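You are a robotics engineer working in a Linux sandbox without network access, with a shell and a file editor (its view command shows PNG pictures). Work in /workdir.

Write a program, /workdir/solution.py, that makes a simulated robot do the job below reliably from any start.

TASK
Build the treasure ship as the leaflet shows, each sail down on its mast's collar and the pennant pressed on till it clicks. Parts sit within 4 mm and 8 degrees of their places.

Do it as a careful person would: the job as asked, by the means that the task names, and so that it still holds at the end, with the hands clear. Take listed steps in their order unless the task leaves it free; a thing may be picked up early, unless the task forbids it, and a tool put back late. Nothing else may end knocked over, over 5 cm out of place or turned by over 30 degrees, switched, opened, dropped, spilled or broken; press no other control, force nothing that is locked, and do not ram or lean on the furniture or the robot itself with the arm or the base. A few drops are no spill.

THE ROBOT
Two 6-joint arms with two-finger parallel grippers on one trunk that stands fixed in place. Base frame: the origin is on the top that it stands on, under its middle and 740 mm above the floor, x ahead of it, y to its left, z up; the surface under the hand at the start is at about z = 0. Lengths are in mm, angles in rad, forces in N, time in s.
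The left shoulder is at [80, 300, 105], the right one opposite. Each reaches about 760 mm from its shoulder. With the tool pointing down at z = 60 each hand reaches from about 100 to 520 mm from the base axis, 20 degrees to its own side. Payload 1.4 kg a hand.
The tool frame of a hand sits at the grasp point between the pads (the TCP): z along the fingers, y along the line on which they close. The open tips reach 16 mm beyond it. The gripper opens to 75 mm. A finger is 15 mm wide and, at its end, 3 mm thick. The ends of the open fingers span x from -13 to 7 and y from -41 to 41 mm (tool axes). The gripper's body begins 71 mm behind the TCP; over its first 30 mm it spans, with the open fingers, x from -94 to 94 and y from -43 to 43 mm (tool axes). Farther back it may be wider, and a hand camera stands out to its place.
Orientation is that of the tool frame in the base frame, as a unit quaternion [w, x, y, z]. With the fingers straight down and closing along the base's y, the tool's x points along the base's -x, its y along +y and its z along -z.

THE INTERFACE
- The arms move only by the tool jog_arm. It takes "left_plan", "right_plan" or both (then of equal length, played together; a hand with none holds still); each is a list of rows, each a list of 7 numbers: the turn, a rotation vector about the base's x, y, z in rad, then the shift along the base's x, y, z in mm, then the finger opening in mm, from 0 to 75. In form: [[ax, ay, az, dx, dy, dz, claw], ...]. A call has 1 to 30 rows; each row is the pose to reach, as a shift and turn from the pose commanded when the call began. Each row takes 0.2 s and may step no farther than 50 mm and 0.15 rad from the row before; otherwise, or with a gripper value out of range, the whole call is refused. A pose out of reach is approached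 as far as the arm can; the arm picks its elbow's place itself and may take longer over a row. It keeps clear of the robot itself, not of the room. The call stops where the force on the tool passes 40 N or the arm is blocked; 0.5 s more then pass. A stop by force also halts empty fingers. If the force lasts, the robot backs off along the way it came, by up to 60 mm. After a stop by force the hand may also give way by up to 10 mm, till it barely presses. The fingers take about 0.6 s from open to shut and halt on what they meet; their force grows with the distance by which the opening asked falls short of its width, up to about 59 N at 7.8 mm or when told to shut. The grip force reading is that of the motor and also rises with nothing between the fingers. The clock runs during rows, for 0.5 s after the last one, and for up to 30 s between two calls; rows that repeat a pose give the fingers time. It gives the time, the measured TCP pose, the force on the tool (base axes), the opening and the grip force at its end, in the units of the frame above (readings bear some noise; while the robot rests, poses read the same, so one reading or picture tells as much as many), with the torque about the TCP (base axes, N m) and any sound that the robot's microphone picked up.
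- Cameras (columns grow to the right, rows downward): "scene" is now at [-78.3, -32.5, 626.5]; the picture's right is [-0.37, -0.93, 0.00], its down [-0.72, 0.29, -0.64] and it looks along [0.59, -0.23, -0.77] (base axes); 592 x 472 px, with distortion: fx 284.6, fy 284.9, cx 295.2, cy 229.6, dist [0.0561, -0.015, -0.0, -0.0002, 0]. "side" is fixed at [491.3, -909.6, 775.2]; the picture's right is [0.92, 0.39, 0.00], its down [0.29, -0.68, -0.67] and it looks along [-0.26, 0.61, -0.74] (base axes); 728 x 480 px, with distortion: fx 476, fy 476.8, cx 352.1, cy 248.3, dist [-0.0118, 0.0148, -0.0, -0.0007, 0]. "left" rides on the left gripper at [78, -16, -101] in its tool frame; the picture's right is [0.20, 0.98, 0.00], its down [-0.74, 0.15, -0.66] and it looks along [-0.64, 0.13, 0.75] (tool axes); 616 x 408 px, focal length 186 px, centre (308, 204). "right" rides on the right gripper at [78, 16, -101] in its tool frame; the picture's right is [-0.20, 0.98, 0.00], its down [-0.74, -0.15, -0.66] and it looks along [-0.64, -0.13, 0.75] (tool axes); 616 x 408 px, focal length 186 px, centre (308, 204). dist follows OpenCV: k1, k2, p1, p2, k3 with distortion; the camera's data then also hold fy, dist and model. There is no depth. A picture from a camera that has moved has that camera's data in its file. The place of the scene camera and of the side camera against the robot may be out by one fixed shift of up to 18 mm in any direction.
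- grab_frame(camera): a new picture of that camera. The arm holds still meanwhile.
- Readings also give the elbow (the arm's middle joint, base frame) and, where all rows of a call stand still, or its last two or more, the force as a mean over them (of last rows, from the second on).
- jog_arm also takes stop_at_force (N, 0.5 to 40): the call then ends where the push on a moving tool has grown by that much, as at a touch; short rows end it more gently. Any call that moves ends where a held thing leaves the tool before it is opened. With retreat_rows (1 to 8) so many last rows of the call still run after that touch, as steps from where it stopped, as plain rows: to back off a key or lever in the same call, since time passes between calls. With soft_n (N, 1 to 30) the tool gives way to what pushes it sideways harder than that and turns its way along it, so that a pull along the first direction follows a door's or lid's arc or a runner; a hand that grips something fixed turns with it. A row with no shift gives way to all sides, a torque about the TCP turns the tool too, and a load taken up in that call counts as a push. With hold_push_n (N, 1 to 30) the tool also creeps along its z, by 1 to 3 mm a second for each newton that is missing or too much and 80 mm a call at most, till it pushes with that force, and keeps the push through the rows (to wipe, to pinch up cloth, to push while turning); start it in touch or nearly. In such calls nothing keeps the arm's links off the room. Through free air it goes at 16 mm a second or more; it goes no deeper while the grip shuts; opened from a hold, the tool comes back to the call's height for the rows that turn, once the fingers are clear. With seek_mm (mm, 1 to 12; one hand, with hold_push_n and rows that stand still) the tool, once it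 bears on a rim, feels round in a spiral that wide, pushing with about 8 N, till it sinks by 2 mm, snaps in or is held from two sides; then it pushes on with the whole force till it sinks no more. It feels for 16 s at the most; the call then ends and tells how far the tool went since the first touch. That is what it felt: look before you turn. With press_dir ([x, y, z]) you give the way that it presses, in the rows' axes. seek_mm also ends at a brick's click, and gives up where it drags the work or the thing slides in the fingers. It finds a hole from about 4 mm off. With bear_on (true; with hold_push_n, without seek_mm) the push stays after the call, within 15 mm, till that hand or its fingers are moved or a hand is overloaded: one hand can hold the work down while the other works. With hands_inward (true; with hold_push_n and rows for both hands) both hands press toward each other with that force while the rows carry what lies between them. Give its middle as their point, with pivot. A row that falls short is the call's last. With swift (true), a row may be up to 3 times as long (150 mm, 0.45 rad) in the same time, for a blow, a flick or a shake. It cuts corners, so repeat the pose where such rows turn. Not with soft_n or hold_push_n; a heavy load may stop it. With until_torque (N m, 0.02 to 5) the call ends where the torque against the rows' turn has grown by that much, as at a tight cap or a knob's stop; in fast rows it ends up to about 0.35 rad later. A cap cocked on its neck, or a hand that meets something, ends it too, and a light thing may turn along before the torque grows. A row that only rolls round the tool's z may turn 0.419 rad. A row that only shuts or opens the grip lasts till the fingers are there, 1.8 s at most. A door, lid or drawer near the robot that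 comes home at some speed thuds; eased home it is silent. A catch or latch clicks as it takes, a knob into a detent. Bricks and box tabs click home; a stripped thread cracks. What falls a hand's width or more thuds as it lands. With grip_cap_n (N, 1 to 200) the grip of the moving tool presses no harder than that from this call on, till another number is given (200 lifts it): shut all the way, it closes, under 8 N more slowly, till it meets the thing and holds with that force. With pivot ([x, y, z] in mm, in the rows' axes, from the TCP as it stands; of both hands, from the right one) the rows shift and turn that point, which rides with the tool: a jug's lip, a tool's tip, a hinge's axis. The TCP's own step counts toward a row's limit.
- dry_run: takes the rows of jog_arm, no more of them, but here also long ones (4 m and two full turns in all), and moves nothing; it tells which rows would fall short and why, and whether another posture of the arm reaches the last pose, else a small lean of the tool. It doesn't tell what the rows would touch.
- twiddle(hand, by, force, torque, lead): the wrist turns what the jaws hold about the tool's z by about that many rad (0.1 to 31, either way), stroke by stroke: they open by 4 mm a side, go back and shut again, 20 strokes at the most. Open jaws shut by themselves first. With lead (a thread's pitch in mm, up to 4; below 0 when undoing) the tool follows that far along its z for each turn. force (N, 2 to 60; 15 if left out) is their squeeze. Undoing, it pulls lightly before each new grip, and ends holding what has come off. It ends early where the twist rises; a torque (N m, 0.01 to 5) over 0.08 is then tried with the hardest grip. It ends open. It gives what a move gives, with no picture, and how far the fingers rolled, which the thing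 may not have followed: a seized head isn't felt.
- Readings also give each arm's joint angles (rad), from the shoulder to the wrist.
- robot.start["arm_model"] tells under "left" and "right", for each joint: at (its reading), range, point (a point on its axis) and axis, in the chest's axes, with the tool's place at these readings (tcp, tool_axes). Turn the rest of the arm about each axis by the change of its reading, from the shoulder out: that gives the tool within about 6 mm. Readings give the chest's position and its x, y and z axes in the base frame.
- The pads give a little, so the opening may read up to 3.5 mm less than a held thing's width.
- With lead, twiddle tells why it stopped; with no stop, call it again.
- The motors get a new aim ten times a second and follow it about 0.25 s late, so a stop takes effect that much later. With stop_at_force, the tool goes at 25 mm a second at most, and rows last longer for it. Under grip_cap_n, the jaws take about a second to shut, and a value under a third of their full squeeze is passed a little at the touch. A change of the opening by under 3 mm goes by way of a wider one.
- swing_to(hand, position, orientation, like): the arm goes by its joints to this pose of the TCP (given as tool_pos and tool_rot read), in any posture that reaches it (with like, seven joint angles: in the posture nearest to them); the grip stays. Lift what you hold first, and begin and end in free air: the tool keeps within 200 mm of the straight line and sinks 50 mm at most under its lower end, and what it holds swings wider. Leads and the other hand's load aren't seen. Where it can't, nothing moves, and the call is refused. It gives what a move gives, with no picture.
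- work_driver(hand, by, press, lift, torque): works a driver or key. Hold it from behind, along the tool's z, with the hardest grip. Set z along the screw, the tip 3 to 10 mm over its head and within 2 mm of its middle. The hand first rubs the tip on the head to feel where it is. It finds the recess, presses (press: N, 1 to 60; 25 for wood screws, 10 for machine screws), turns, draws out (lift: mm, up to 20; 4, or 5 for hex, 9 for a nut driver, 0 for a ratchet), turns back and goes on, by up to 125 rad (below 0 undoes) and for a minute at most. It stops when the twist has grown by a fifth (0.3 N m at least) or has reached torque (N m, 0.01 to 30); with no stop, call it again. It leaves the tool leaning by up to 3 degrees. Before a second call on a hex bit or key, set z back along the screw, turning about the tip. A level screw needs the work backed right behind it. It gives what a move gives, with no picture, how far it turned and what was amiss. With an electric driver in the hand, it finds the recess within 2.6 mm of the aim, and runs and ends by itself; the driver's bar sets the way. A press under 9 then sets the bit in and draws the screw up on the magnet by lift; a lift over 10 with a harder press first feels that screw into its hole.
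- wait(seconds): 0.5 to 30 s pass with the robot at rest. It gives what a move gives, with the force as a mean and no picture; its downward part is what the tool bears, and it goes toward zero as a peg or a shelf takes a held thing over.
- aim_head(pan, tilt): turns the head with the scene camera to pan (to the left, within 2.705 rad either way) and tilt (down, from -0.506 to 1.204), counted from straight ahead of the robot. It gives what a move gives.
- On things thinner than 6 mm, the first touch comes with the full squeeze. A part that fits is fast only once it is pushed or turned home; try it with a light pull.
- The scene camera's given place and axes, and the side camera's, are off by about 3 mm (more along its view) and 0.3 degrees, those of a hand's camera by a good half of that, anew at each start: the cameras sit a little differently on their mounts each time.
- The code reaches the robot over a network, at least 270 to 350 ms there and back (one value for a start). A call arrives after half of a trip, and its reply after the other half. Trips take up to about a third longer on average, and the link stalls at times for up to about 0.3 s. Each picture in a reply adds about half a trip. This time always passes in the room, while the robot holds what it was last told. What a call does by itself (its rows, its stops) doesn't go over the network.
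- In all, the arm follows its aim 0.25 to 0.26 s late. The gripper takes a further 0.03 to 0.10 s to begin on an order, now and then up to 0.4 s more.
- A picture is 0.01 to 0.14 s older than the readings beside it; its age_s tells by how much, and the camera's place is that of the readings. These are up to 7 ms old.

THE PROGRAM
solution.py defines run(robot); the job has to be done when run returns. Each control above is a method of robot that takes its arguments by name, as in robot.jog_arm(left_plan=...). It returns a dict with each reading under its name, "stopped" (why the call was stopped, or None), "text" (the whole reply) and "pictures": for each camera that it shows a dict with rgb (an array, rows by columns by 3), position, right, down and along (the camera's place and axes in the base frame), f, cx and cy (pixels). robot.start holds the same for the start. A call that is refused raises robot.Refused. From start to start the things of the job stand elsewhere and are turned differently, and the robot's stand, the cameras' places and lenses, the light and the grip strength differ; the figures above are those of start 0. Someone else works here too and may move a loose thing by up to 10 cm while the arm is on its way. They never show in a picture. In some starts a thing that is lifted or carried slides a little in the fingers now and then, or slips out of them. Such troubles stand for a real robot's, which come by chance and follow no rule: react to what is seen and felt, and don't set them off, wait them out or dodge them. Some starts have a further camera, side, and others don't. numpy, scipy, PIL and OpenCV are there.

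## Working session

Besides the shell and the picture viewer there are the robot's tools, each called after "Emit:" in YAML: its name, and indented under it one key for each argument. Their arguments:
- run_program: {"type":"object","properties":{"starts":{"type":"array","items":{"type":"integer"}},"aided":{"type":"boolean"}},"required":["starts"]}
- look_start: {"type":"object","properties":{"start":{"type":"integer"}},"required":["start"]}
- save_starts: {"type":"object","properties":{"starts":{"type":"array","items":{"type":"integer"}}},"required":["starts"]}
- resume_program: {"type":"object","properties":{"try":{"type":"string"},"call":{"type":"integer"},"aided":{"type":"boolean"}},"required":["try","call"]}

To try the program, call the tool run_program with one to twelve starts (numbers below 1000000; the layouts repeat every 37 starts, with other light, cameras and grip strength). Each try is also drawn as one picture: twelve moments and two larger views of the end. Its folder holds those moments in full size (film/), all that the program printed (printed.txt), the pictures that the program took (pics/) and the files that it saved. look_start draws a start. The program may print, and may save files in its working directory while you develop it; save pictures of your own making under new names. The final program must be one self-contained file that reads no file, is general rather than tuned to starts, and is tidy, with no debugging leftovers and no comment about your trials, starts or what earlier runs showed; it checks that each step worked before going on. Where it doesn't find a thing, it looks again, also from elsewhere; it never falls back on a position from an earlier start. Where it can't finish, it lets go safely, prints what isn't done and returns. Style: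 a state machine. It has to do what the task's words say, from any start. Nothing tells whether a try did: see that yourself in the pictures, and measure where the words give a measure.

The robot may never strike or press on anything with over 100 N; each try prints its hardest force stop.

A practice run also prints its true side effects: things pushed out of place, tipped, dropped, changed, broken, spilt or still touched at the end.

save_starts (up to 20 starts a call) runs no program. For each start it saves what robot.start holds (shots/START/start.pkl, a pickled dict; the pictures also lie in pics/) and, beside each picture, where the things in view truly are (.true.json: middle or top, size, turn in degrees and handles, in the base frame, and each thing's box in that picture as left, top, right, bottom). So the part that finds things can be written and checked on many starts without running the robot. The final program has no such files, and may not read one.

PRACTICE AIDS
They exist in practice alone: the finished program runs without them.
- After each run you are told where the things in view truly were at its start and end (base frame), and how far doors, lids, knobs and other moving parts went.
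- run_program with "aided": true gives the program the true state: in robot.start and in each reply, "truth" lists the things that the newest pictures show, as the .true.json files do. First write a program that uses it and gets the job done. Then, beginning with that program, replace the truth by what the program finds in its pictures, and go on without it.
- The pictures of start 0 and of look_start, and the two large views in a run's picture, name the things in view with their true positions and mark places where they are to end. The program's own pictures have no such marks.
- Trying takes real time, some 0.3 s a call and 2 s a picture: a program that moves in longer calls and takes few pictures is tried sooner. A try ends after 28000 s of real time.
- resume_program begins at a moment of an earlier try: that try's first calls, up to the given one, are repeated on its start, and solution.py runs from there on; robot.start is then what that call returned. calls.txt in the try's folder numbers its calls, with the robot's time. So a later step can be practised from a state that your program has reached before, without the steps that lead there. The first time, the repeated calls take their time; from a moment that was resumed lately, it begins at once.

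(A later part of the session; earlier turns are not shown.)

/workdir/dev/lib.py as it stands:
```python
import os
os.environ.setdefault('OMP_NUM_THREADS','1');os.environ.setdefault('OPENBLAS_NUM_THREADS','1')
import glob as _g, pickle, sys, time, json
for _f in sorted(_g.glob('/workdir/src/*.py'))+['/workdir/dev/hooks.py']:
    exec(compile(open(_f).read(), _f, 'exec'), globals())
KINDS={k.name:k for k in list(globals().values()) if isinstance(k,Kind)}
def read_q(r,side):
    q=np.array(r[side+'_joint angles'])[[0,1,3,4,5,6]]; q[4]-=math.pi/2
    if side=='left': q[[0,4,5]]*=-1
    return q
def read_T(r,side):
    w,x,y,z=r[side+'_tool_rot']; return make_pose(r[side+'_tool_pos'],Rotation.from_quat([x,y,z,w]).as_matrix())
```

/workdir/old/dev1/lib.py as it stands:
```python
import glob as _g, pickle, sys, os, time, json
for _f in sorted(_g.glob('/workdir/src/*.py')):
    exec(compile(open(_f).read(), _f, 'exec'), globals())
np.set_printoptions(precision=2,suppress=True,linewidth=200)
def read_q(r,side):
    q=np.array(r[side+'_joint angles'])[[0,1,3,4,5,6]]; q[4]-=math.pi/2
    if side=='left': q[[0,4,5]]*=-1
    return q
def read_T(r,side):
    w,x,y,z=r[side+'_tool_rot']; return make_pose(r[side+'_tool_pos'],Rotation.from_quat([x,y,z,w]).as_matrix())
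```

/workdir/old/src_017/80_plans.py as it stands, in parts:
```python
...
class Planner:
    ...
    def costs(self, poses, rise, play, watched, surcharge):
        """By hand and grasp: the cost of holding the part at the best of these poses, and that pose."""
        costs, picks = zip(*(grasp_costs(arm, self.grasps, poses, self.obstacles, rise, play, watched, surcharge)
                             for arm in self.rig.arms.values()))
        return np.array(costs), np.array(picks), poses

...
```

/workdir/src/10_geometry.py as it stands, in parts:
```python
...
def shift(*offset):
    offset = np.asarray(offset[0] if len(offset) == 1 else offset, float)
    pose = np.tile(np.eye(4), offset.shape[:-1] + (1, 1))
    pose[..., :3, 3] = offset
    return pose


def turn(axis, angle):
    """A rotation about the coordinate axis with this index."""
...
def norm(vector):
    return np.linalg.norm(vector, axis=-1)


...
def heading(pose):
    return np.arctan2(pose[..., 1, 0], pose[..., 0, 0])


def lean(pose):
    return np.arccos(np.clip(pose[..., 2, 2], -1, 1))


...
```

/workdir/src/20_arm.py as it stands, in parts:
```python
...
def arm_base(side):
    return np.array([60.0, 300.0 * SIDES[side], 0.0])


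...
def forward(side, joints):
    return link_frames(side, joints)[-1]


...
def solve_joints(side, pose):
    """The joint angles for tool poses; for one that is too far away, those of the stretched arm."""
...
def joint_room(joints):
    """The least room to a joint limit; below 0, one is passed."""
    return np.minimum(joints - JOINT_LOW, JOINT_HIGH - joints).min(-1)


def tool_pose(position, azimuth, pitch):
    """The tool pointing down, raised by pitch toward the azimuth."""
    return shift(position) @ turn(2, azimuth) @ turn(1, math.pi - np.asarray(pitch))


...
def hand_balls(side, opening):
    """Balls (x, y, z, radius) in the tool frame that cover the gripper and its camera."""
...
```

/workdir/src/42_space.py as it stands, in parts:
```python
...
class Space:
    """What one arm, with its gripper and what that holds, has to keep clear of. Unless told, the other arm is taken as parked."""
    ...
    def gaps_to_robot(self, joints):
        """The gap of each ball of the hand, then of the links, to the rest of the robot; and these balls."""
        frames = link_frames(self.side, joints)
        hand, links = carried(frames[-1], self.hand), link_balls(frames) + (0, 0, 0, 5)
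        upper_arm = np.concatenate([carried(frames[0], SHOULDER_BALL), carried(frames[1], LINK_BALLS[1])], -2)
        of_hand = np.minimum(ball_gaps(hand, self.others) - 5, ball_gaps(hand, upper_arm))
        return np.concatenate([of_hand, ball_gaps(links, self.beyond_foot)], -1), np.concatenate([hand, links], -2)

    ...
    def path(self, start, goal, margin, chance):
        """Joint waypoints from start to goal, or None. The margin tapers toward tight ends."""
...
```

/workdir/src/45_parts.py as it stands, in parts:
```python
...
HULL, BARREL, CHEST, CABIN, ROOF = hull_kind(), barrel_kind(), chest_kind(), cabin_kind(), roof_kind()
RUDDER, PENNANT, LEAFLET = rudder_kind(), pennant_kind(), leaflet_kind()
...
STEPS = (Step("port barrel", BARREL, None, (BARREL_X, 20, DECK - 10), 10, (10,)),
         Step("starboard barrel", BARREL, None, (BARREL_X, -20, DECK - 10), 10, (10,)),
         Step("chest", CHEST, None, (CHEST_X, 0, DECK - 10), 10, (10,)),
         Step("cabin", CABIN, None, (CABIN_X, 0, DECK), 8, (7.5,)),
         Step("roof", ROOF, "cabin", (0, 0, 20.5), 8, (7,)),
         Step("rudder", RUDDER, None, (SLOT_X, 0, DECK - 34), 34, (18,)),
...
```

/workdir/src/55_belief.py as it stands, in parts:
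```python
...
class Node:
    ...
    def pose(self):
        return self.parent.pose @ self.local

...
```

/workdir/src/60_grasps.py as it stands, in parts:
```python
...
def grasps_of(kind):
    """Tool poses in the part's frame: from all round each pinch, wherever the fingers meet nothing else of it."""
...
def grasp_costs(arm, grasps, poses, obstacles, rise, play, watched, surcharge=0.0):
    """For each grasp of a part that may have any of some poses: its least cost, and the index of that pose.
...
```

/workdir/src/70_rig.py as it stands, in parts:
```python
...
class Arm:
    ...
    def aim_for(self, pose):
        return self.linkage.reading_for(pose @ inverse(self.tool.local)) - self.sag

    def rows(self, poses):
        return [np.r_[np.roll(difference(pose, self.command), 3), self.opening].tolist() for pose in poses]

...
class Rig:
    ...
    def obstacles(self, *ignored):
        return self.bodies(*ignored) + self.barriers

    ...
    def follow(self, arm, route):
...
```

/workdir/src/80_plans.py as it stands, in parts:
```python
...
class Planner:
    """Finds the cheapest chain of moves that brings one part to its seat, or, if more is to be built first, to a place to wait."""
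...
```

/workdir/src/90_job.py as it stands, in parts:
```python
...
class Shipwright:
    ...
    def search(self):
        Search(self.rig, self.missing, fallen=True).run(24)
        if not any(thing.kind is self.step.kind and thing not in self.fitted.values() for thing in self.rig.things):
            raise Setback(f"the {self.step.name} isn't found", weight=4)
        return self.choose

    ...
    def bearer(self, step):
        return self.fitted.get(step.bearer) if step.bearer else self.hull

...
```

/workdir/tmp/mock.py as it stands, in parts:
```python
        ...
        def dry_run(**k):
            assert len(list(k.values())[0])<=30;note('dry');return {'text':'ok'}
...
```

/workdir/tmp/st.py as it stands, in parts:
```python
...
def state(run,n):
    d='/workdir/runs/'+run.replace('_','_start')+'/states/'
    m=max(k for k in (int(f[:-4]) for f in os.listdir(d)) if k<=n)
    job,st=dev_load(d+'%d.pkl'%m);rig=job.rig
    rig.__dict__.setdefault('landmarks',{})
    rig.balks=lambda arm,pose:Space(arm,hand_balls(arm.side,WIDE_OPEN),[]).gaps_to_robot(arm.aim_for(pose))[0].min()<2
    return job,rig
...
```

```bash
cd /workdir && grep -n "PENNANT = \|BARREL = " -A8 src/45_parts.py | cut -c1-190 | head -40; cat > tmp/q.py <<'E'
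from st import *
job,rig=state('024_86',496);s=STEPS[-1]
th=[t for t in rig.things if t.kind is PENNANT][0]
print({k:(a.linkage.errors[:6]/DEG).round(1) for k,a in rig.arms.items()})
p=Planner(rig,th,s,job.bearer(s).pose@shift(s.seat),[])
for h,arm in enumerate(rig.arms.values()):
  for g in np.flatnonzero(np.isfinite(p.last.costs[h])):
    G=p.grasps.poses[g];a=p.first.poses[p.first.picks[h,g]]@G;b=p.last.poses[p.last.picks[h,g]]@G
    sp=Space(arm,hand_balls(arm.side,WIDE_OPEN),[])
    print(arm.side,g,G[:3,3],G[:3,2],'%.1f %.1f'%(p.first.costs[h,g],p.last.costs[h,g]),[ (sp.gaps_to_robot(arm.aim_for(x))[0].min().round(),arm.aim_for(x).round(1)) for x in (a,b)])
E
cd tmp; python q.py
```

```text
{'left': array([-0.6, -0.2,  0.1,  5.8,  0.4, -4.5]), 'right': array([ 0.6, -0. ,  0.2,  1.5,  2.8, -1.2])}
left 102 [-5.8  3.3 27. ] [ 0.6 -0.4 -0.7] 8.5 5.4 [(np.float64(11.0), array([-1.7,  0.5,  1.7,  1. , -0.8, -1.7])), (np.float64(155.0), array([-1. , -0.3,  1.8,  0.8, -0.1,  0. ]))]
left 103 [-2.9  1.7 28.3] [ 0.4 -0.3 -0.9] 5.7 5.3 [(np.float64(32.0), array([-1.6,  0.4,  1.7,  0.9, -0.5, -1.5])), (np.float64(135.0), array([-1. , -0.1,  1.5,  1.1, -0. ,  0. ]))]
left 177 [-5.5  3.1 26.4] [ 0.4 -0.3 -0.9] 5.4 4.9 [(np.float64(33.0), array([-1.6,  0.4,  1.7,  0.9, -0.5, -1.5])), (np.float64(135.0), array([-1. , -0.1,  1.5,  1.1, -0. ,  0. ]))]
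left 190 [-5.8  3.3 30.5] [ 0.6 -0.4 -0.7] 10.2 7.3 [(np.float64(11.0), array([-1.7,  0.5,  1.7,  1. , -0.8, -1.7])), (np.float64(156.0), array([-1. , -0.3,  1.8,  0.8, -0.1,  0. ]))]
left 191 [-2.9  1.7 31.8] [ 0.4 -0.3 -0.9] 7.6 7.2 [(np.float64(32.0), array([-1.6,  0.4,  1.7,  0.9, -0.5, -1.5])), (np.float64(133.0), array([-1. , -0.1,  1.5,  1.1, -0. ,  0. ]))]
left 266 [-4.2  1.1 14.9] [ 0.7 -0.2 -0.7] inf 3.0 [(np.float64(17.0), array([-1.7,  0.6,  1.5,  1.2, -0.7, -2. ])), (np.float64(133.0), array([-1.1, -0.3,  1.8,  0.8, -0.3, -0.3]))]
left 267 [-4.1  1.1 16. ] [ 0.5 -0.1 -0.9] 8.9 2.7 [(np.float64(30.0), array([-1.6,  0.5,  1.6,  1.1, -0.5, -1.8])), (np.float64(143.0), array([-1. , -0.1,  1.5,  1.1, -0.2, -0.3]))]
left 284 [-9.1  2.4 18.7] [ 0.8 -0.2 -0.5] inf 3.7 [(np.float64(-15.0), array([-1.8,  0.8,  1.3,  1.5, -0.9, -2.3])), (np.float64(123.0), array([-1.2, -0.5,  2.1,  0.5, -0.5, -0.2]))]
left 285 [-7.9  2.1 21. ] [ 0.7 -0.2 -0.7] inf 3.3 [(np.float64(16.0), array([-1.7,  0.6,  1.5,  1.3, -0.7, -2. ])), (np.float64(132.0), array([-1.1, -0.3,  1.8,  0.8, -0.3, -0.3]))]
left 286 [-6.1  1.6 22.9] [ 0.5 -0.1 -0.9] 2.9 3.0 [(np.float64(33.0), array([-1.6,  0.5,  1.6,  1.1, -0.5, -1.8])), (np.float64(143.0), array([-1. , -0.1,  1.5,  1.1, -0.2, -0.3]))]
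left 303 [-9.2  2.5 24.9] [ 0.8 -0.2 -0.5] inf 5.7 [(np.float64(-14.0), array([-1.8,  0.8,  1.3,  1.6, -0.9, -2.3])), (np.float64(124.0), array([-1.2, -0.5,  2.1,  0.5, -0.5, -0.2]))]
left 304 [-6.4  1.7 27. ] [ 0.7 -0.2 -0.7] inf 5.3 [(np.float64(19.0), array([-1.7,  0.6,  1.5,  1.3, -0.7, -2. ])), (np.float64(133.0), array([-1.1, -0.3,  1.8,  0.8, -0.3, -0.3]))]
left 305 [-3.2  0.9 28.3] [ 0.5 -0.1 -0.9] 5.0 5.2 [(np.float64(38.0), array([-1.6,  0.5,  1.6,  1.1, -0.5, -1.8])), (np.float64(141.0), array([-1. , -0.1,  1.5,  1.1, -0.2, -0.3]))]
left 322 [-12.4   3.3  20.8] [ 0.7 -0.2 -0.7] inf 5.4 [(np.float64(13.0), array([-1.7,  0.6,  1.5,  1.3, -0.7, -2. ])), (np.float64(130.0), array([-1.1, -0.3,  1.8,  0.8, -0.3, -0.3]))]
left 323 [-10.6   2.8  23.9] [ 0.5 -0.1 -0.9] 5.3 5.2 [(np.float64(31.0), array([-1.6,  0.5,  1.6,  1.1, -0.5, -1.8])), (np.float64(141.0), array([-1.1, -0.1,  1.5,  1.1, -0.2, -0.3]))]
left 413 [-4.1  1.1 17.2] [ 0.8 -0.2 -0.5] inf 5.2 [(np.float64(-11.0), array([-1.7,  0.8,  1.3,  1.5, -0.9, -2.2])), (np.float64(125.0), array([-1.2, -0.5,  2.1,  0.4, -0.5, -0.2]))]
left 414 [-4.2  1.1 18.4] [ 0.7 -0.2 -0.7] inf 4.9 [(np.float64(19.0), array([-1.7,  0.6,  1.5,  1.3, -0.7, -2. ])), (np.float64(133.0), array([-1.1, -0.3,  1.8,  0.8, -0.3, -0.3]))]
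left 415 [-4.1  1.1 19.5] [ 0.5 -0.1 -0.9] 5.0 4.7 [(np.float64(32.0), array([-1.6,  0.5,  1.6,  1.1, -0.5, -1.8])), (np.float64(143.0), array([-1. , -0.1,  1.5,  1.1, -0.2, -0.3]))]
left 431 [-9.1  2.4 22.2] [ 0.8 -0.2 -0.5] inf 5.4 [(np.float64(-15.0), array([-1.8,  0.8,  1.3,  1.6, -0.9, -2.3])), (np.float64(124.0), array([-1.2, -0.5,  2.1,  0.5, -0.5, -0.2]))]
left 432 [-7.9  2.1 24.5] [ 0.7 -0.2 -0.7] inf 5.0 [(np.float64(17.0), array([-1.7,  0.6,  1.5,  1.3, -0.7, -2. ])), (np.float64(132.0), array([-1.1, -0.3,  1.8,  0.8, -0.3, -0.3]))]
left 433 [-6.1  1.6 26.4] [ 0.5 -0.1 -0.9] 4.7 4.8 [(np.float64(35.0), array([-1.6,  0.5,  1.6,  1.1, -0.5, -1.8])), (np.float64(142.0), array([-1. , -0.1,  1.5,  1.1, -0.2, -0.3]))]
left 449 [-11.4   3.   25.6] [ 0.9 -0.2 -0.3] inf 12.3 [(np.float64(-51.0), array([-1.8,  1. ,  1.1,  1.9, -1. , -2.6])), (np.float64(121.0), array([-1.3, -0.7,  2.4,  0.1, -0.6, -0.1]))]
left 450 [-9.2  2.5 28.4] [ 0.8 -0.2 -0.5] inf 7.5 [(np.float64(-13.0), array([-1.8,  0.8,  1.3,  1.6, -0.9, -2.3])), (np.float64(125.0), array([-1.2, -0.5,  2.1,  0.5, -0.5, -0.2]))]
left 451 [-6.4  1.7 30.5] [ 0.7 -0.2 -0.7] inf 7.2 [(np.float64(19.0), array([-1.7,  0.6,  1.5,  1.3, -0.7, -2. ])), (np.float64(134.0), array([-1.1, -0.3,  1.8,  0.8, -0.3, -0.3]))]
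left 452 [-3.2  0.9 31.8] [ 0.5 -0.1 -0.9] 7.0 7.1 [(np.float64(40.0), array([-1.6,  0.5,  1.6,  1.1, -0.5, -1.8])), (np.float64(139.0), array([-1. , -0.1,  1.4,  1.1, -0.2, -0.3]))]
left 469 [-13.5   3.6  20.8] [ 0.8 -0.2 -0.5] inf 7.8 [(np.float64(-18.0), array([-1.8,  0.8,  1.3,  1.6, -0.9, -2.3])), (np.float64(122.0), array([-1.2, -0.5,  2.1,  0.5, -0.5, -0.2]))]
left 470 [-12.4   3.3  24.3] [ 0.7 -0.2 -0.7] inf 7.3 [(np.float64(14.0), array([-1.7,  0.6,  1.4,  1.3, -0.7, -2. ])), (np.float64(130.0), array([-1.1, -0.3,  1.8,  0.8, -0.3, -0.3]))]
left 471 [-10.6   2.8  27.4] [ 0.5 -0.1 -0.9] 7.2 7.0 [(np.float64(33.0), array([-1.6,  0.5,  1.6,  1.1, -0.5, -1.8])), (np.float64(140.0), array([-1.1, -0.1,  1.5,  1.1, -0.2, -0.3]))]
left 563 [-4.4  0.  14.9] [ 0.7  0.  -0.7] inf 2.9 [(np.float64(18.0), array([-1.6,  0.8,  1.3,  1.5, -0.6, -2.3])), (np.float64(103.0), array([-1.2, -0.2,  1.8,  0.9, -0.5, -0.5]))]
left 564 [-4.3  0.  16. ] [ 0.5  0.  -0.9] inf 2.7 [(np.float64(27.0), array([-1.5,  0.6,  1.5,  1.2, -0.5, -2.1])), (np.float64(117.0), array([-1.1, -0. ,  1.5,  1.2, -0.3, -0.5]))]
left 586 [-9.4  0.  18.7] [ 0.9  0.  -0.5] inf 3.7 [(np.float64(-17.0), array([-1.7,  1. ,  1. ,  1.9, -0.7, -2.5])), (np.float64(90.0), array([-1.3, -0.4,  2. ,  0.6, -0.8, -0.5]))]
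left 587 [-8.1  0.  21. ] [ 0.7  0.  -0.7] inf 3.2 [(np.float64(20.0), array([-1.6,  0.8,  1.2,  1.5, -0.6, -2.3])), (np.float64(100.0), array([-1.2, -0.2,  1.7,  0.9, -0.5, -0.6]))]
left 610 [-9.5  0.  24.9] [ 0.9  0.  -0.5] inf 5.7 [(np.float64(-16.0), array([-1.7,  1. ,  1. ,  1.9, -0.7, -2.5])), (np.float64(92.0), array([-1.3, -0.4,  2. ,  0.6, -0.8, -0.5]))]
left 611 [-6.6  0.  27. ] [ 0.7  0.  -0.7] inf 5.2 [(np.float64(24.0), array([-1.6,  0.8,  1.2,  1.5, -0.6, -2.3])), (np.float64(103.0), array([-1.2, -0.2,  1.7,  0.9, -0.5, -0.5]))]
left 634 [-13.9   0.   17.3] [ 0.9  0.  -0.5] inf 6.0 [(np.float64(-20.0), array([-1.7,  1. ,  1. ,  1.9, -0.7, -2.5])), (np.float64(87.0), array([-1.3, -0.4,  2. ,  0.6, -0.8, -0.5]))]
left 635 [-12.9   0.   20.8] [ 0.7  0.  -0.7] inf 5.3 [(np.float64(20.0), array([-1.7,  0.8,  1.2,  1.5, -0.6, -2.3])), (np.float64(97.0), array([-1.2, -0.2,  1.7,  0.9, -0.6, -0.6]))]
left 748 [-4.2  0.  17.2] [ 0.9  0.  -0.5] inf 5.3 [(np.float64(-13.0), array([-1.7,  1. ,  1. ,  1.8, -0.8, -2.5])), (np.float64(94.0), array([-1.3, -0.4,  2. ,  0.6, -0.8, -0.5]))]
left 749 [-4.4  0.  18.4] [ 0.7  0.  -0.7] inf 4.8 [(np.float64(20.0), array([-1.6,  0.8,  1.3,  1.5, -0.6, -2.3])), (np.float64(103.0), array([-1.2, -0.2,  1.7,  0.9, -0.5, -0.5]))]
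left 750 [-4.3  0.  19.5] [ 0.5  0.  -0.9] inf 4.7 [(np.float64(29.0), array([-1.5,  0.6,  1.5,  1.3, -0.5, -2.1])), (np.float64(118.0), array([-1.1, -0. ,  1.5,  1.2, -0.3, -0.5]))]
left 772 [-9.4  0.  22.2] [ 0.9  0.  -0.5] inf 5.4 [(np.float64(-16.0), array([-1.7,  1. ,  1. ,  1.9, -0.7, -2.5])), (np.float64(91.0), array([-1.3, -0.4,  2. ,  0.6, -0.8, -0.5]))]
left 773 [-8.1  0.  24.5] [ 0.7  0.  -0.7] inf 4.9 [(np.float64(22.0), array([-1.6,  0.8,  1.2,  1.5, -0.6, -2.3])), (np.float64(101.0), array([-1.2, -0.2,  1.7,  0.9, -0.5, -0.6]))]
left 796 [-9.5  0.  28.4] [ 0.9  0.  -0.5] inf 7.5 [(np.float64(-15.0), array([-1.7,  1. ,  1. ,  1.9, -0.7, -2.5])), (np.float64(93.0), array([-1.3, -0.4,  2. ,  0.6, -0.8, -0.5]))]
left 797 [-6.6  0.  30.5] [ 0.7  0.  -0.7] inf 7.1 [(np.float64(26.0), array([-1.6,  0.8,  1.2,  1.6, -0.6, -2.3])), (np.float64(103.0), array([-1.2, -0.2,  1.7,  1. , -0.5, -0.5]))]
left 820 [-13.9   0.   20.8] [ 0.9  0.  -0.5] inf 7.8 [(np.float64(-20.0), array([-1.7,  1. ,  1. ,  1.9, -0.7, -2.5])), (np.float64(87.0), array([-1.3, -0.4,  2. ,  0.6, -0.8, -0.5]))]
left 821 [-12.9   0.   24.3] [ 0.7  0.  -0.7] inf 7.2 [(np.float64(22.0), array([-1.7,  0.8,  1.2,  1.6, -0.6, -2.3])), (np.float64(97.0), array([-1.2, -0.2,  1.7,  0.9, -0.6, -0.6]))]
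left 930 [-4.2 -1.1 14.9] [ 0.7  0.2 -0.7] inf 3.2 [(np.float64(12.0), array([-1.6,  0.9,  1.1,  1.7, -0.5, -2.5])), (np.float64(87.0), array([-1.2, -0.1,  1.6,  1.1, -0.7, -0.9]))]
left 948 [-9.1 -2.4 18.7] [ 0.8  0.2 -0.5] inf 4.0 [(np.float64(-14.0), array([-1.7,  1.2,  0.6,  2.1, -0.6, -2.7])), (np.float64(73.0), array([-1.4, -0.2,  1.8,  0.9, -1. , -0.9]))]
left 949 [-7.9 -2.1 21. ] [ 0.7  0.2 -0.7] inf 3.5 [(np.float64(9.0), array([-1.6,  0.9,  1. ,  1.7, -0.5, -2.5])), (np.float64(84.0), array([-1.3, -0.1,  1.6,  1.1, -0.7, -0.9]))]
left 967 [-9.2 -2.5 24.9] [ 0.8  0.2 -0.5] inf 6.0 [(np.float64(-14.0), array([-1.7,  1.2,  0.6,  2.2, -0.6, -2.7])), (np.float64(74.0), array([-1.4, -0.2,  1.8,  0.9, -1. , -0.9]))]
left 968 [-6.4 -1.7 27. ] [ 0.7  0.2 -0.7] inf 5.5 [(np.float64(9.0), array([-1.6,  0.9,  1. ,  1.7, -0.5, -2.5])), (np.float64(87.0), array([-1.3, -0.1,  1.6,  1.1, -0.7, -0.9]))]
left 986 [-12.4  -3.3  20.8] [ 0.7  0.2 -0.7] inf 5.6 [(np.float64(6.0), array([-1.6,  0.9,  1. ,  1.7, -0.5, -2.5])), (np.float64(79.0), array([-1.3, -0.1,  1.6,  1.1, -0.7, -0.9]))]
left 1077 [-4.1 -1.1 17.2] [ 0.8  0.2 -0.5] inf 5.5 [(np.float64(-9.0), array([-1.7,  1.2,  0.7,  2.1, -0.6, -2.7])), (np.float64(78.0), array([-1.4, -0.2,  1.8,  0.9, -1. , -0.9]))]
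left 1078 [-4.2 -1.1 18.4] [ 0.7  0.2 -0.7] inf 5.1 [(np.float64(12.0), array([-1.6,  0.9,  1.1,  1.7, -0.5, -2.5])), (np.float64(88.0), array([-1.2, -0.1,  1.6,  1.1, -0.7, -0.9]))]
left 1095 [-9.1 -2.4 22.2] [ 0.8  0.2 -0.5] inf 5.7 [(np.float64(-14.0), array([-1.7,  1.2,  0.6,  2.1, -0.6, -2.7])), (np.float64(74.0), array([-1.4, -0.2,  1.8,  0.9, -1. , -0.9]))]
left 1096 [-7.9 -2.1 24.5] [ 0.7  0.2 -0.7] inf 5.2 [(np.float64(8.0), array([-1.6,  0.9,  1. ,  1.7, -0.5, -2.5])), (np.float64(85.0), array([-1.3, -0.1,  1.6,  1.1, -0.7, -0.9]))]
left 1113 [-11.4  -3.   25.6] [ 0.9  0.2 -0.3] inf 8.9 [(np.float64(-42.0), array([-1.7,  1.5,  0.2,  2.5, -0.6, -2.9])), (np.float64(73.0), array([-1.5, -0.3,  2. ,  0.6, -1.3, -0.8]))]
left 1114 [-9.2 -2.5 28.4] [ 0.8  0.2 -0.5] inf 7.9 [(np.float64(-14.0), array([-1.7,  1.2,  0.6,  2.2, -0.6, -2.7])), (np.float64(75.0), array([-1.4, -0.2,  1.8,  1. , -1. , -0.9]))]
left 1115 [-6.4 -1.7 30.5] [ 0.7  0.2 -0.7] inf 7.4 [(np.float64(8.0), array([-1.6,  0.9,  1. ,  1.8, -0.5, -2.5])), (np.float64(87.0), array([-1.3, -0.1,  1.5,  1.2, -0.7, -0.9]))]
left 1133 [-13.5  -3.6  20.8] [ 0.8  0.2 -0.5] inf 8.1 [(np.float64(-18.0), array([-1.7,  1.3,  0.5,  2.2, -0.6, -2.7])), (np.float64(69.0), array([-1.4, -0.2,  1.8,  1. , -1. , -0.9]))]
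left 1134 [-12.4  -3.3  24.3] [ 0.7  0.2 -0.7] inf 7.4 [(np.float64(6.0), array([-1.6,  0.9,  1. ,  1.8, -0.5, -2.5])), (np.float64(80.0), array([-1.3, -0.1,  1.6,  1.1, -0.7, -0.9]))]
right 19 [ 7.1 -7.1 16.1] [-0.7  0.7 -0.3] inf 5.0 [(np.float64(70.0), array([ 0.7,  0.7,  1.9,  1.7, -1. , -2.8])), (np.float64(211.0), array([ 0.6, -0. ,  1.9,  0.5, -1.3, -0.7]))]
right 28 [ 8.3 -8.3 22.1] [-0.7  0.7 -0.3] inf 7.0 [(np.float64(73.0), array([ 0.7,  0.7,  1.9,  1.7, -1. , -2.8])), (np.float64(213.0), array([ 0.6, -0. ,  1.9,  0.5, -1.3, -0.7]))]
right 32 [ 9.9 -9.9 13.6] [-0.7  0.7 -0.3] inf 7.4 [(np.float64(73.0), array([ 0.7,  0.7,  1.9,  1.7, -1. , -2.8])), (np.float64(212.0), array([ 0.6, -0. ,  1.9,  0.5, -1.3, -0.7]))]
right 33 [ 9.9 -9.9 17.3] [-0.6  0.6 -0.5] inf 6.4 [(np.float64(72.0), array([ 0.8,  0.4,  2. ,  1.4, -0.9, -2.4])), (np.float64(201.0), array([ 0.7,  0.1,  1.6,  0.9, -1. , -0.9]))]
right 62 [ 8.3 -8.3 25.6] [-0.7  0.7 -0.3] inf 8.9 [(np.float64(73.0), array([ 0.7,  0.7,  1.9,  1.7, -1. , -2.8])), (np.float64(214.0), array([ 0.6, -0. ,  1.8,  0.5, -1.3, -0.7]))]
right 63 [ 6.7 -6.7 28.4] [-0.6  0.6 -0.5] inf 8.1 [(np.float64(69.0), array([ 0.8,  0.4,  2. ,  1.4, -0.9, -2.4])), (np.float64(199.0), array([ 0.7,  0.1,  1.5,  1. , -1. , -0.9]))]
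right 66 [ 9.9 -9.9 17.1] [-0.7  0.7 -0.3] inf 9.3 [(np.float64(74.0), array([ 0.7,  0.7,  1.9,  1.7, -1. , -2.8])), (np.float64(213.0), array([ 0.6, -0. ,  1.9,  0.5, -1.3, -0.7]))]
right 67 [ 9.9 -9.9 20.8] [-0.6  0.6 -0.5] inf 8.3 [(np.float64(72.0), array([ 0.8,  0.4,  2. ,  1.4, -0.9, -2.4])), (np.float64(200.0), array([ 0.7,  0.1,  1.6,  0.9, -1. , -0.9]))]
right 1500 [  0.  -13.2  -1. ] [0. 1. 0.] inf 8.5 [(np.float64(55.0), array([ 0.5,  1. ,  2.4,  1.9, -1.6,  2.5])), (np.float64(141.0), array([ 1. , -0.4,  2.6, -0.7, -0.2,  0. ]))]
right 1614 [-13.   -2.1  13.1] [0.  1.  0.3] inf 8.4 [(np.float64(38.0), array([ 0.5,  1.4,  2.5, -3.9, -1.3,  1.6])), (np.float64(129.0), array([ 1. , -0.3,  2.8, -1.2, -0.2,  0.1]))]
right 1615 [-13.   -3.   13.8] [0. 1. 0.] inf 7.8 [(np.float64(34.0), array([ 0.5,  1.2,  2.9, -3.1, -1.6,  0.6])), (np.float64(138.0), array([ 1. , -0.4,  2.6, -0.6, -0.2,  0. ]))]
right 1616 [-13.   -3.7  14.7] [ 0.   1.  -0.3] inf 7.3 [(np.float64(40.0), array([ 0.6, -0.1,  2.9, -0.1, -1.4, -1.1])), (np.float64(142.0), array([ 1. , -0.4,  2.3, -0.1, -0.2, -0. ]))]
right 1617 [-13.   -4.2  15.7] [ 0.   0.9 -0.5] inf 7.0 [(np.float64(37.0), array([ 0.8, -0.3,  2.8,  0.2, -1.1, -1. ])), (np.float64(149.0), array([ 1. , -0.3,  2. ,  0.3, -0.1, -0. ]))]
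right 1618 [-13.   -4.4  16.9] [ 0.   0.7 -0.7] inf 6.7 [(np.float64(35.0), array([ 1. , -0.3,  2.7,  0.4, -0.8, -0.9])), (np.float64(156.0), array([ 1.1, -0.1,  1.7,  0.7, -0.1, -0. ]))]
right 1619 [-13.   -4.3  18. ] [ 0.   0.5 -0.9] 7.1 6.6 [(np.float64(34.0), array([ 1.2, -0.3,  2.5,  0.5, -0.5, -0.8])), (np.float64(135.0), array([ 1.1,  0.2,  1.3,  1.1, -0.1, -0.1]))]
right 1639 [-13.  -10.   15.5] [0. 1. 0.] inf 7.9 [(np.float64(49.0), array([ 0.5,  1.1,  2.5,  2.2, -1.6,  2. ])), (np.float64(138.0), array([ 1. , -0.5,  2.6, -0.6, -0.2,  0. ]))]
right 1640 [-13.  -10.   18.1] [ 0.   1.  -0.3] inf 7.5 [(np.float64(47.0), array([ 0.6, -0.2,  2.8,  0.1, -1.4, -1.2])), (np.float64(142.0), array([ 1. , -0.4,  2.3, -0.1, -0.2, -0. ]))]
right 1641 [-13.   -9.4  20.7] [ 0.   0.9 -0.5] inf 7.2 [(np.float64(43.0), array([ 0.8, -0.3,  2.8,  0.3, -1.1, -1.1])), (np.float64(149.0), array([ 1. , -0.3,  2. ,  0.4, -0.1, -0. ]))]
right 1642 [-13.   -8.1  23. ] [ 0.   0.7 -0.7] 8.4 6.9 [(np.float64(40.0), array([ 1. , -0.4,  2.6,  0.4, -0.8, -0.9])), (np.float64(158.0), array([ 1.1, -0.1,  1.6,  0.8, -0.1, -0. ]))]
right 1643 [-13.   -6.3  24.9] [ 0.   0.5 -0.9] 6.3 6.7 [(np.float64(37.0), array([ 1.1, -0.3,  2.5,  0.6, -0.5, -0.8])), (np.float64(131.0), array([ 1.1,  0.2,  1.2,  1.2, -0.1, -0.1]))]
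right 1663 [-13.  -13.2  20.8] [0. 1. 0.] inf 10.1 [(np.float64(52.0), array([ 0.5,  0.9,  2.5,  1.9, -1.6,  2.6])), (np.float64(139.0), array([ 1. , -0.5,  2.6, -0.5, -0.2,  0. ]))]
right 1664 [-13.  -11.8  24.1] [ 0.   1.  -0.3] inf 9.7 [(np.float64(50.0), array([ 0.6, -0.2,  2.8,  0.2, -1.4, -1.2])), (np.float64(144.0), array([ 1. , -0.4,  2.3, -0. , -0.2, -0. ]))]
right 1665 [-13.   -9.5  26.9] [ 0.   0.9 -0.5] inf 9.3 [(np.float64(46.0), array([ 0.8, -0.3,  2.7,  0.3, -1.1, -1.1])), (np.float64(150.0), array([ 1. , -0.3,  2. ,  0.4, -0.1, -0. ]))]
right 1666 [-13.   -6.6  29. ] [ 0.   0.7 -0.7] 9.7 9.0 [(np.float64(40.0), array([ 1. , -0.4,  2.6,  0.4, -0.8, -0.9])), (np.float64(158.0), array([ 1.1, -0.1,  1.6,  0.8, -0.1, -0. ]))]
right 1687 [-13.  -13.2  12. ] [0. 1. 0.] inf 10.5 [(np.float64(51.0), array([ 0.5,  0.9,  2.5,  1.9, -1.6,  2.5])), (np.float64(136.0), array([ 1. , -0.5,  2.6, -0.6, -0.2,  0. ]))]
right 1688 [-13.  -14.   15.6] [ 0.   1.  -0.3] inf 10.1 [(np.float64(50.0), array([ 0.6, -0.1,  2.8,  0.2, -1.4, -1.3])), (np.float64(142.0), array([ 1. , -0.5,  2.3, -0.1, -0.2, -0. ]))]
right 1689 [-13.  -13.9  19.3] [ 0.   0.9 -0.5] inf 9.6 [(np.float64(47.0), array([ 0.7, -0.3,  2.8,  0.3, -1.1, -1.1])), (np.float64(149.0), array([ 1. , -0.3,  2. ,  0.4, -0.1, -0. ]))]
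right 1690 [-13.  -12.9  22.8] [ 0.   0.7 -0.7] 10.9 9.1 [(np.float64(44.0), array([ 0.9, -0.4,  2.6,  0.4, -0.8, -1. ])), (np.float64(157.0), array([ 1.1, -0.1,  1.7,  0.8, -0.1, -0. ]))]
right 1691 [-13.  -10.9  25.9] [ 0.   0.5 -0.9] 8.6 8.9 [(np.float64(42.0), array([ 1.1, -0.3,  2.5,  0.6, -0.5, -0.9])), (np.float64(130.0), array([ 1.1,  0.2,  1.3,  1.2, -0.1, -0.1]))]
```

```bash
cd /workdir && grep -n "PENNANT\b" src/45_parts.py | head -5; sed -n '/^def pennant/,/^def /p' src/45_parts.py | head -24; cat > tmp/q.py <<'E'
from st import *
for run,n,kind in (('021_41',60,PENNANT),('024_81',142,BARREL)):
    job,rig=state(run,n);s=[s for s in STEPS if s.kind is kind][-1]
    th=[t for t in rig.things if t.kind is kind and t.parent is World][0]
    arm=min(rig.arms.values(),key=lambda a:norm(arm_base(a.side)-th.middle))
    print(th.pose[:3,3]-arm_base(arm.side),heading(th.pose)/DEG,(arm.linkage.errors[:6]/DEG).round(1))
    G=grasps_of(kind)
    for d in (0,10,-10,20,-20):
        g=Grasps(G.poses@shift(0,d,0),np.minimum(G.widths+2*abs(d),60),G.costs)
        best=[]
        for sym in kind.symmetries[:12]:
            poses=(th.pose@sym)[None]
            c,pk=grasp_costs(arm,g,poses,rig.obstacles(th),LIFT,PLAY_TO_TAKE,th.middle)
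            sp=Space(arm,hand_balls(arm.side,WIDE_OPEN),[])
            for i in np.flatnonzero(np.isfinite(c)):
                T=poses[0]@g.poses[i];best.append((round(sp.gaps_to_robot(arm.aim_for(T))[0].min()),round(c[i],1),round(180-lean(T)/DEG)))
        print(d,len(best),[tuple(map(float,b)) for b in sorted(best)[-3:]])
E
cd tmp; python q.py
```

```text
157:RUDDER, PENNANT, LEAFLET = rudder_kind(), pennant_kind(), leaflet_kind()
183:         Step("pennant", PENNANT, "tall mast", (0, 0, 189.5), 10.5, (10.5,)))
def pennant_kind():
    cap = stack([(circle(15.9), 0), (circle(15.9), 21.9), (circle(10), 26.1)], "yellow", 0.55)
    flag = plate([(-7, 9.2), (-7, 23.8), (-34, 17.1)], -1, 1, "yellow")
    pinches = [Pinch((0, 0, z), turn(2, a * DEG)[:3, 1], 16, abs(a) / 90 + cost) for a in range(-45, 46, 15) for z, cost in ((15, 0), (18.5, 2))]
    pinches += [Pinch((0, 0, 4), X, 16, 2), Pinch((-13, 0, 17), X, 42, 4)]
    return Kind("pennant", Shape([cap, flag], pitch=1.0), 1, pinches, [(-23, 0, 17)])


def tray_kind(name, fittings):
[68.1 48.6 -0. ] 111.84915508083199 [-0.6  0.3  0.   2.1 -2.6  4.3]
0 0 []
10 0 []
-10 0 []
20 0 []
-20 0 []
[82.1 68.  -0. ] 0.0002071570151156522 [ 0.3  0.5 -0.   0.3 -0.1  1.9]
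0 129 [(31.0, 2.6, 30.0), (36.0, 4.7, 30.0), (36.0, 5.0, 30.0)]
10 117 [(26.0, 3.1, 30.0), (30.0, 6.0, 30.0), (31.0, 5.4, 30.0)]
-10 110 [(37.0, 2.9, 30.0), (42.0, 5.0, 30.0), (42.0, 5.3, 30.0)]
20 97 [(24.0, 5.0, 30.0), (24.0, 5.0, 30.0), (24.0, 5.2, 30.0)]
-20 90 [(42.0, 4.4, 30.0), (43.0, 6.6, 30.0), (47.0, 6.7, 30.0)]
```

```bash
cd /workdir && cat > tmp/q.py <<'E'
from st import *
import re
job,rig=state('024_81',90);s=STEPS[1]
th=[t for t in rig.things if t.kind is BARREL and t.parent is World][0]
L=[l for l in open('/workdir/runs/024_start81/log.txt') if 'would fall' in l and 90<int(l.split('/')[0])<=142]
seen=[]
def balks(arm,pose):
    seen.append((arm,pose));return True
rig.balks=balks
p=Planner(rig,th,s,job.bearer(s).pose@shift(s.seat),[]);p.best()
print(len(L),len(seen))
for l,(arm,T) in list(zip(L,seen))[::2]:
    g=Space(arm,hand_balls(arm.side,WIDE_OPEN),[]).gaps_to_robot(arm.aim_for(T))[0]
    print(arm.aim_for(T).round(1),T[2,3].round(),round(g.min()),g.argmin(),re.search(r'\(row (\d+)',l)[1],re.search(r'short by (\S+)',l)[1],(re.search(r'it does with (.*)',l) or ['',''])[1][:40])
print(hand_balls('left',75).round()[:30].tolist())
E
cd tmp; python q.py; cd ..; python - <<'E'
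import cv2
a=cv2.imread('/workdir/shots/4/pics/000_scene.png');b=cv2.imread('/workdir/shots/7/pics/000_scene.png')
import numpy as np
h=400
cv2.imwrite('/workdir/tmp/a.png',np.hstack([cv2.resize(x,(int(x.shape[1]*h/x.shape[0]),h)) for x in (a,b)]))
E
cd dev; FULL=1 RAW=1 python lk.py 021_41 12 024_81 12 | tail -1
```

```text
50 50
[ 1.1 -0.2  2.5  1.1  0.1 -0.5] 32.0 19 29 23 5.0 
[ 1.2  0.1  2.4  1.2  0.2 -0.4] 31.0 31 2 24 21.0 the tool t
[ 0.9 -0.5  2.5  1.  -0.  -0.5] 32.0 9 84 23 7.0 the too
[ 1.1 -0.2  2.4  1.1  0.1 -0.5] 34.0 24 29 24 25.0 
[ 1.1 -0.2  2.5  1.1  0.1 -0.5] 36.0 16 29 23 3.0 
[ 1.2  0.1  2.4  1.2  0.2 -0.4] 26.0 27 2 23 7.0 the too
[ 1.2  0.1  2.3  1.2  0.2 -0.4] 36.0 30 2 24 21.0 
[ 1.2  0.1  2.3  1.2  0.2 -0.4] 32.0 36 2 24 7.0 
[ 1.1 -0.2  2.5  1.1  0.1 -0.5] 30.0 17 29 23 8.0 the too
[ 1.2  0.1  2.4  1.2  0.2 -0.4] 30.0 30 2 24 27.0 the tool t
[ 0.9 -0.5  2.6  1.  -0.  -0.7] 26.0 6 29 23 12.0 the tool t
[ 1.  -0.5  2.5  1.1 -0.  -0.6] 35.0 8 29 23 3.0 
[ 1.1 -0.2  2.5  1.1  0.1 -0.5] 28.0 26 29 23 3.0 the too
[ 0.9 -0.5  2.5  1.1 -0.  -0.5] 35.0 12 84 23 12.0 the tool t
[ 1.  -0.5  2.6  1.  -0.  -0.6] 29.0 9 29 23 8.0 the tool tu
[ 1.1 -0.2  2.5  1.1  0.1 -0.5] 26.0 18 29 23 11.0 the to
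[ 1.1 -0.2  2.5  1.1  0.1 -0.5] 26.0 21 29 23 9.0 the too
[ 0.9 -0.5  2.6  1.  -0.  -0.5] 29.0 9 84 23 18.0 the to
[ 1.1 -0.2  2.5  1.   0.1 -0.5] 20.0 20 29 23 16.0 the to
[ 1.2  0.1  2.4  1.2  0.2 -0.4] 25.0 31 2 24 23.0 the tool t
[ 1.5  0.2  2.4  1.2  0.4 -0.5] 35.0 17 29 21 20.0 
[ 1.2  0.1  2.4  1.1  0.2 -0.4] 20.0 27 2 23 9.0 the too
[ 0.9 -0.4  2.6  1.  -0.  -0.5] 25.0 7 84 23 17.0 the to
[ 0.9 -0.5  2.6  1.  -0.  -0.7] 19.0 7 73 23 26.0 the to
[ 1.2  0.1  2.3  1.2  0.2 -0.4] 26.0 36 2 24 11.0 the tool t
[[-5.0, 39.0, 14.0, 1.0], [-0.0, 39.0, 14.0, 1.0], [5.0, 39.0, 14.0, 1.0], [-9.0, 39.0, 10.0, 2.0], [-2.0, 39.0, 10.0, 2.0], [4.0, 39.0, 10.0, 2.0], [-14.0, 40.0, 3.0, 2.0], [-8.0, 40.0, 3.0, 2.0], [-2.0, 40.0, 3.0, 2.0], [4.0, 40.0, 3.0, 2.0], [-20.0, 41.0, -5.0, 3.0], [-12.0, 41.0, -5.0, 3.0], [-5.0, 41.0, -5.0, 3.0], [3.0, 41.0, -5.0, 3.0], [-27.0, 42.0, -15.0, 4.0], [-18.0, 42.0, -15.0, 4.0], [-8.0, 42.0, -15.0, 4.0], [2.0, 42.0, -15.0, 4.0], [-36.0, 44.0, -27.0, 7.0], [-24.0, 44.0, -27.0, 7.0], [-12.0, 44.0, -27.0, 7.0], [-1.0, 44.0, -27.0, 7.0], [-46.0, 47.0, -41.0, 10.0], [-32.0, 47.0, -41.0, 10.0], [-18.0, 47.0, -41.0, 10.0], [-3.0, 47.0, -41.0, 10.0], [-54.0, 50.0, -55.0, 12.0], [-38.0, 50.0, -55.0, 12.0], [-22.0, 50.0, -55.0, 12.0], [-6.0, 50.0, -55.0, 12.0]]
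```

View /workdir/tmp/a.png

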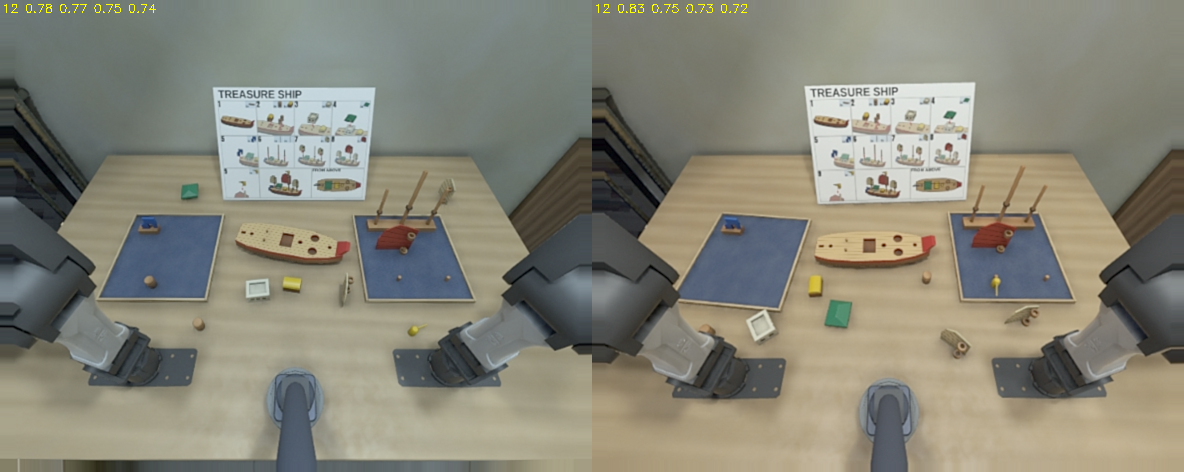

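```bash
cd /workdir && grep "would fall" runs/021_start41/log.txt | sed -E 's/^[0-9/]+ TEXT (\w+) .*\(row ([0-9]+): ([^;]*); short by ([0-9.]+).*/\1 \2 \3 \4/' | sort | uniq -c | sort -k2,2 -k3,3n | head -30; sed -n 1,66p src/20_arm.py | grep -n "^def \|^[A-Z_]* =" ; sed -n '/^def tool_pose/,/^$/p' src/*.py
```

```text
      1 left 23 the arm would meet the robot's body 10.0
      1 left 23 the arm would meet the robot's body 14.0
      1 left 23 the arm would meet the robot's body 19.0
      1 left 23 the arm would meet the robot's body 23.0
      1 left 23 the arm would meet the robot's body 25.0
      3 left 23 the arm would meet the robot's body 5.0
      1 left 24 the arm would meet the robot's body 27.0
5:SIDES = {"left": 1, "right": -1}
6:JOINT_LOW = np.array([-2.58, -1.535, 0.55, -1.535, -1.535, -2.059])
7:JOINT_HIGH = np.array([2.58, 2.059, 3.05, 1.535, 1.535, 2.059])
8:JOINT_AXES = ((2, 1), (1, 1), (1, 1), (1, 1), (2, -1), (0, 1))
10:STRETCHED = math.atan2(FOREARM[2], FOREARM[0])
11:TOOL = shift(166.1, 0, -44.0) @ turn(1, math.pi / 2)
12:LINKS = (shift(*SHOULDER), shift(0, 0, UPPER_ARM) @ turn(1, -math.pi / 2), shift(*FOREARM),
14:WIDE_OPEN = 75.0
17:def arm_base(side):
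21:def link_frames(side, joints):
31:def forward(side, joints):
35:def jacobian(side, joints):
42:def solve_joints(side, pose):
63:def joint_room(joints):
def tool_pose(position, azimuth, pitch):
    """The tool pointing down, raised by pitch toward the azimuth."""
    return shift(position) @ turn(2, azimuth) @ turn(1, math.pi - np.asarray(pitch))
```

```bash
cd /workdir && cat > tmp/guard.py <<'E'
import sys; sys.path.insert(0,'/workdir/dev')
from lib import *
import re
def run(robot):
    rig=Rig(robot);L,R=rig.arms['left'],rig.arms['right'];out=open('guard.txt','w')
    for arm in (L,R): rig.follow(arm,[arm.joints,RAISED+arm.joints*(1,0,0,0,0,1)])
    def probe(arm,a,b,op):
        arm.opening=op
        j=solve_joints(arm.side,a)
        if joint_room(j)<0: return ' --- '
        corners=[arm.aim,RAISED+j*np.eye(6)[0],j]
        aims=np.vstack([np.linspace(p,q,8)[1:] for p,q in zip(corners,corners[1:])])
        t=robot.dry_run(**{arm.side+'_plan':arm.rows(list(forward(arm.side,aims))+[b])})['text']
        m=re.search(r'\(row (\d+): ([^;]*); short by ([0-9.]+)',t)
        if not m: return '   0 '
        if m[1]!='15': return ' pre '
        return '%4d%s'%(float(m[3]),'b' if 'body' in m[2] else 'j')
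    B=arm_base('right')
    for swing in (-1.3,0.0):
        rig.follow(R,[R.joints,RAISED+swing*np.eye(6)[0]])
        print('left probing right foot; right swing',swing,'min dx at dy=-20,20,50,80,110',file=out)
        for z,op,pitch in ((20,10,55),(20,75,55),(35,10,55),(60,10,55),(100,10,55),(25,10,70),(20,10,40))[:7 if swing else 2]:
            print(z,op,pitch,*[probe(L,tool_pose(B+(170,dy,z),-75*DEG,pitch*DEG),tool_pose(B+(0,dy,z),-75*DEG,pitch*DEG),op) for dy in (-20,20,50,80,110)],file=out,flush=True)
        L.opening=75
    print('own foot: min radius at roll -90,-45,0,45,90',file=out)
    for az in (35,0,-40):
        u=turn(2,az*DEG)[:3,0]
        for z,op in ((22,20),(22,75),(35,20))[:3 if az==35 else 1]:
            for pitch in (0,-15,-30,-45):
                print(az,z,op,pitch,*[probe(R,tool_pose(B+170*u+z*Z,az*DEG,pitch*DEG)@turn(2,r*DEG),tool_pose(B+z*Z,az*DEG,pitch*DEG)@turn(2,r*DEG),op) for r in (-90,-45,0,45,90)],file=out,flush=True)
E
cp tmp/guard.py solution.py
```

```text
(no output)
```

Emit:
run_program:
  starts: [41]
  aided: true

```text
start 41: the program ran to its end; ended at 60 s after 148 calls; force stops 0; side effects: none; picture: runs/025_start41/film.png
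truly, at the start (base frame, mm): ship hull middle [342.0, 8.0, 29.0], turned -102.0 degrees; short mast middle [410.0, -215.0, 81.0], turned -90.0 degrees; small sail middle [211.0, -118.0, 37.0], turned -9.0 degrees; tall mast middle [410.0, -285.0, 108.0], turned -90.0 degrees; large sail middle [331.0, -248.0, 58.0], turned -90.0 degrees; short mast middle [410.0, -355.0, 81.0], turned -90.0 degrees; small sail middle [533.0, -437.0, 37.0], turned -174.0 degrees; ship cabin middle [219.0, 86.0, 14.0], turned -174.0 degrees; cabin roof middle [546.0, 319.0, 13.0], turned -79.0 degrees; treasure chest middle [235.0, 7.0, 15.0], turned 172.0 degrees; barrel middle [139.0, 204.0, 15.0], turned -55.0 degrees; barrel middle [234.0, 333.0, 23.0], turned -134.0 degrees; rudder middle [395.0, 383.0, 36.0], turned -90.0 degrees; masthead pennant middle [133.0, -262.0, 13.0], turned 111.0 degrees; ship rigging tray middle [325.0, -285.0, 13.0], turned -90.0 degrees; ship cargo tray middle [325.0, 325.0, 12.0], turned -90.0 degrees
truly, at the end (base frame, mm): ship hull middle [342.0, 8.0, 29.0], turned -102.0 degrees; short mast middle [410.0, -215.0, 81.0], turned -90.0 degrees; small sail middle [211.0, -118.0, 37.0], turned -9.0 degrees; tall mast middle [410.0, -285.0, 108.0], turned -90.0 degrees; large sail middle [331.0, -248.0, 58.0], turned -90.0 degrees; short mast middle [410.0, -355.0, 81.0], turned -90.0 degrees; small sail middle [533.0, -437.0, 37.0], turned -174.0 degrees; ship cabin middle [219.0, 86.0, 14.0], turned -174.0 degrees; cabin roof middle [546.0, 319.0, 13.0], turned -79.0 degrees; treasure chest middle [235.0, 7.0, 15.0], turned 172.0 degrees; barrel middle [139.0, 204.0, 15.0], turned -55.0 degrees; barrel middle [234.0, 333.0, 23.0], turned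 -134.0 degrees; rudder middle [395.0, 383.0, 36.0], turned -90.0 degrees; masthead pennant middle [133.0, -262.0, 13.0], turned 111.0 degrees; ship rigging tray middle [325.0, -285.0, 13.0], turned -90.0 degrees; ship cargo tray middle [325.0, 325.0, 12.0], turned -90.0 degrees
```

```bash
cd /workdir && cat runs/025_start41/guard.txt; cp dev/stub.py solution.py; sed -n 17,19p src/20_arm.py
```

```text
left probing right foot; right swing -1.3 min dx at dy=-20,20,50,80,110
20 10 55  134j  120j  119b  103b   85b
20 75 55  134j  120j  119b  103b   85b
35 10 55  136j  116j  115b  101b   83b
60 10 55  137j  109j   92j   89b   81b
100 10 55  121j  102j   91j    0     0 
25 10 70  137j  121b  119b  102b   81b
20 10 40  ---   124j  115b  104b   88b
left probing right foot; right swing 0.0 min dx at dy=-20,20,50,80,110
20 10 55  138j  133j  119b  103b   85b
20 75 55  138j  133j  119b  103b   85b
own foot: min radius at roll -90,-45,0,45,90
35 22 20 0  140b  124b  161b  105b  132b
35 22 20 -15  124b  112b  132b   87b  114b
35 22 20 -30  110b  108b  102b   71b   96b
35 22 20 -45  100b  108b   86b   74b   89b
35 22 75 0  140b  124b  161b  105b  132b
35 22 75 -15  124b  112b  132b   87b  114b
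35 22 75 -30  110b  108b  102b   71b   96b
35 22 75 -45  100b  108b   86b   74b   89b
35 35 20 0  132b  120b  157b  105b  133b
35 35 20 -15  116b  109b  125b   89b  116b
35 35 20 -30  104b  110b   98b   77b   97b
35 35 20 -45   89b  109b   96b   74b   89b
0 22 20 0  131b  125b  162b  104b  132b
0 22 20 -15  115b   97b  132b   85b  115b
0 22 20 -30   96b   74b  103b   74b   96b
0 22 20 -45   86b   77b   77b   77b   86b
-40 22 20 0  132b  127b  164b  127b  141b
-40 22 20 -15  116b   96b  133b  118b  130b
-40 22 20 -30   96b   70b  105b  113b  118b
-40 22 20 -45   91b   73b   85b  115b  106b
def arm_base(side):
    return np.array([60.0, 300.0 * SIDES[side], 0.0])
```

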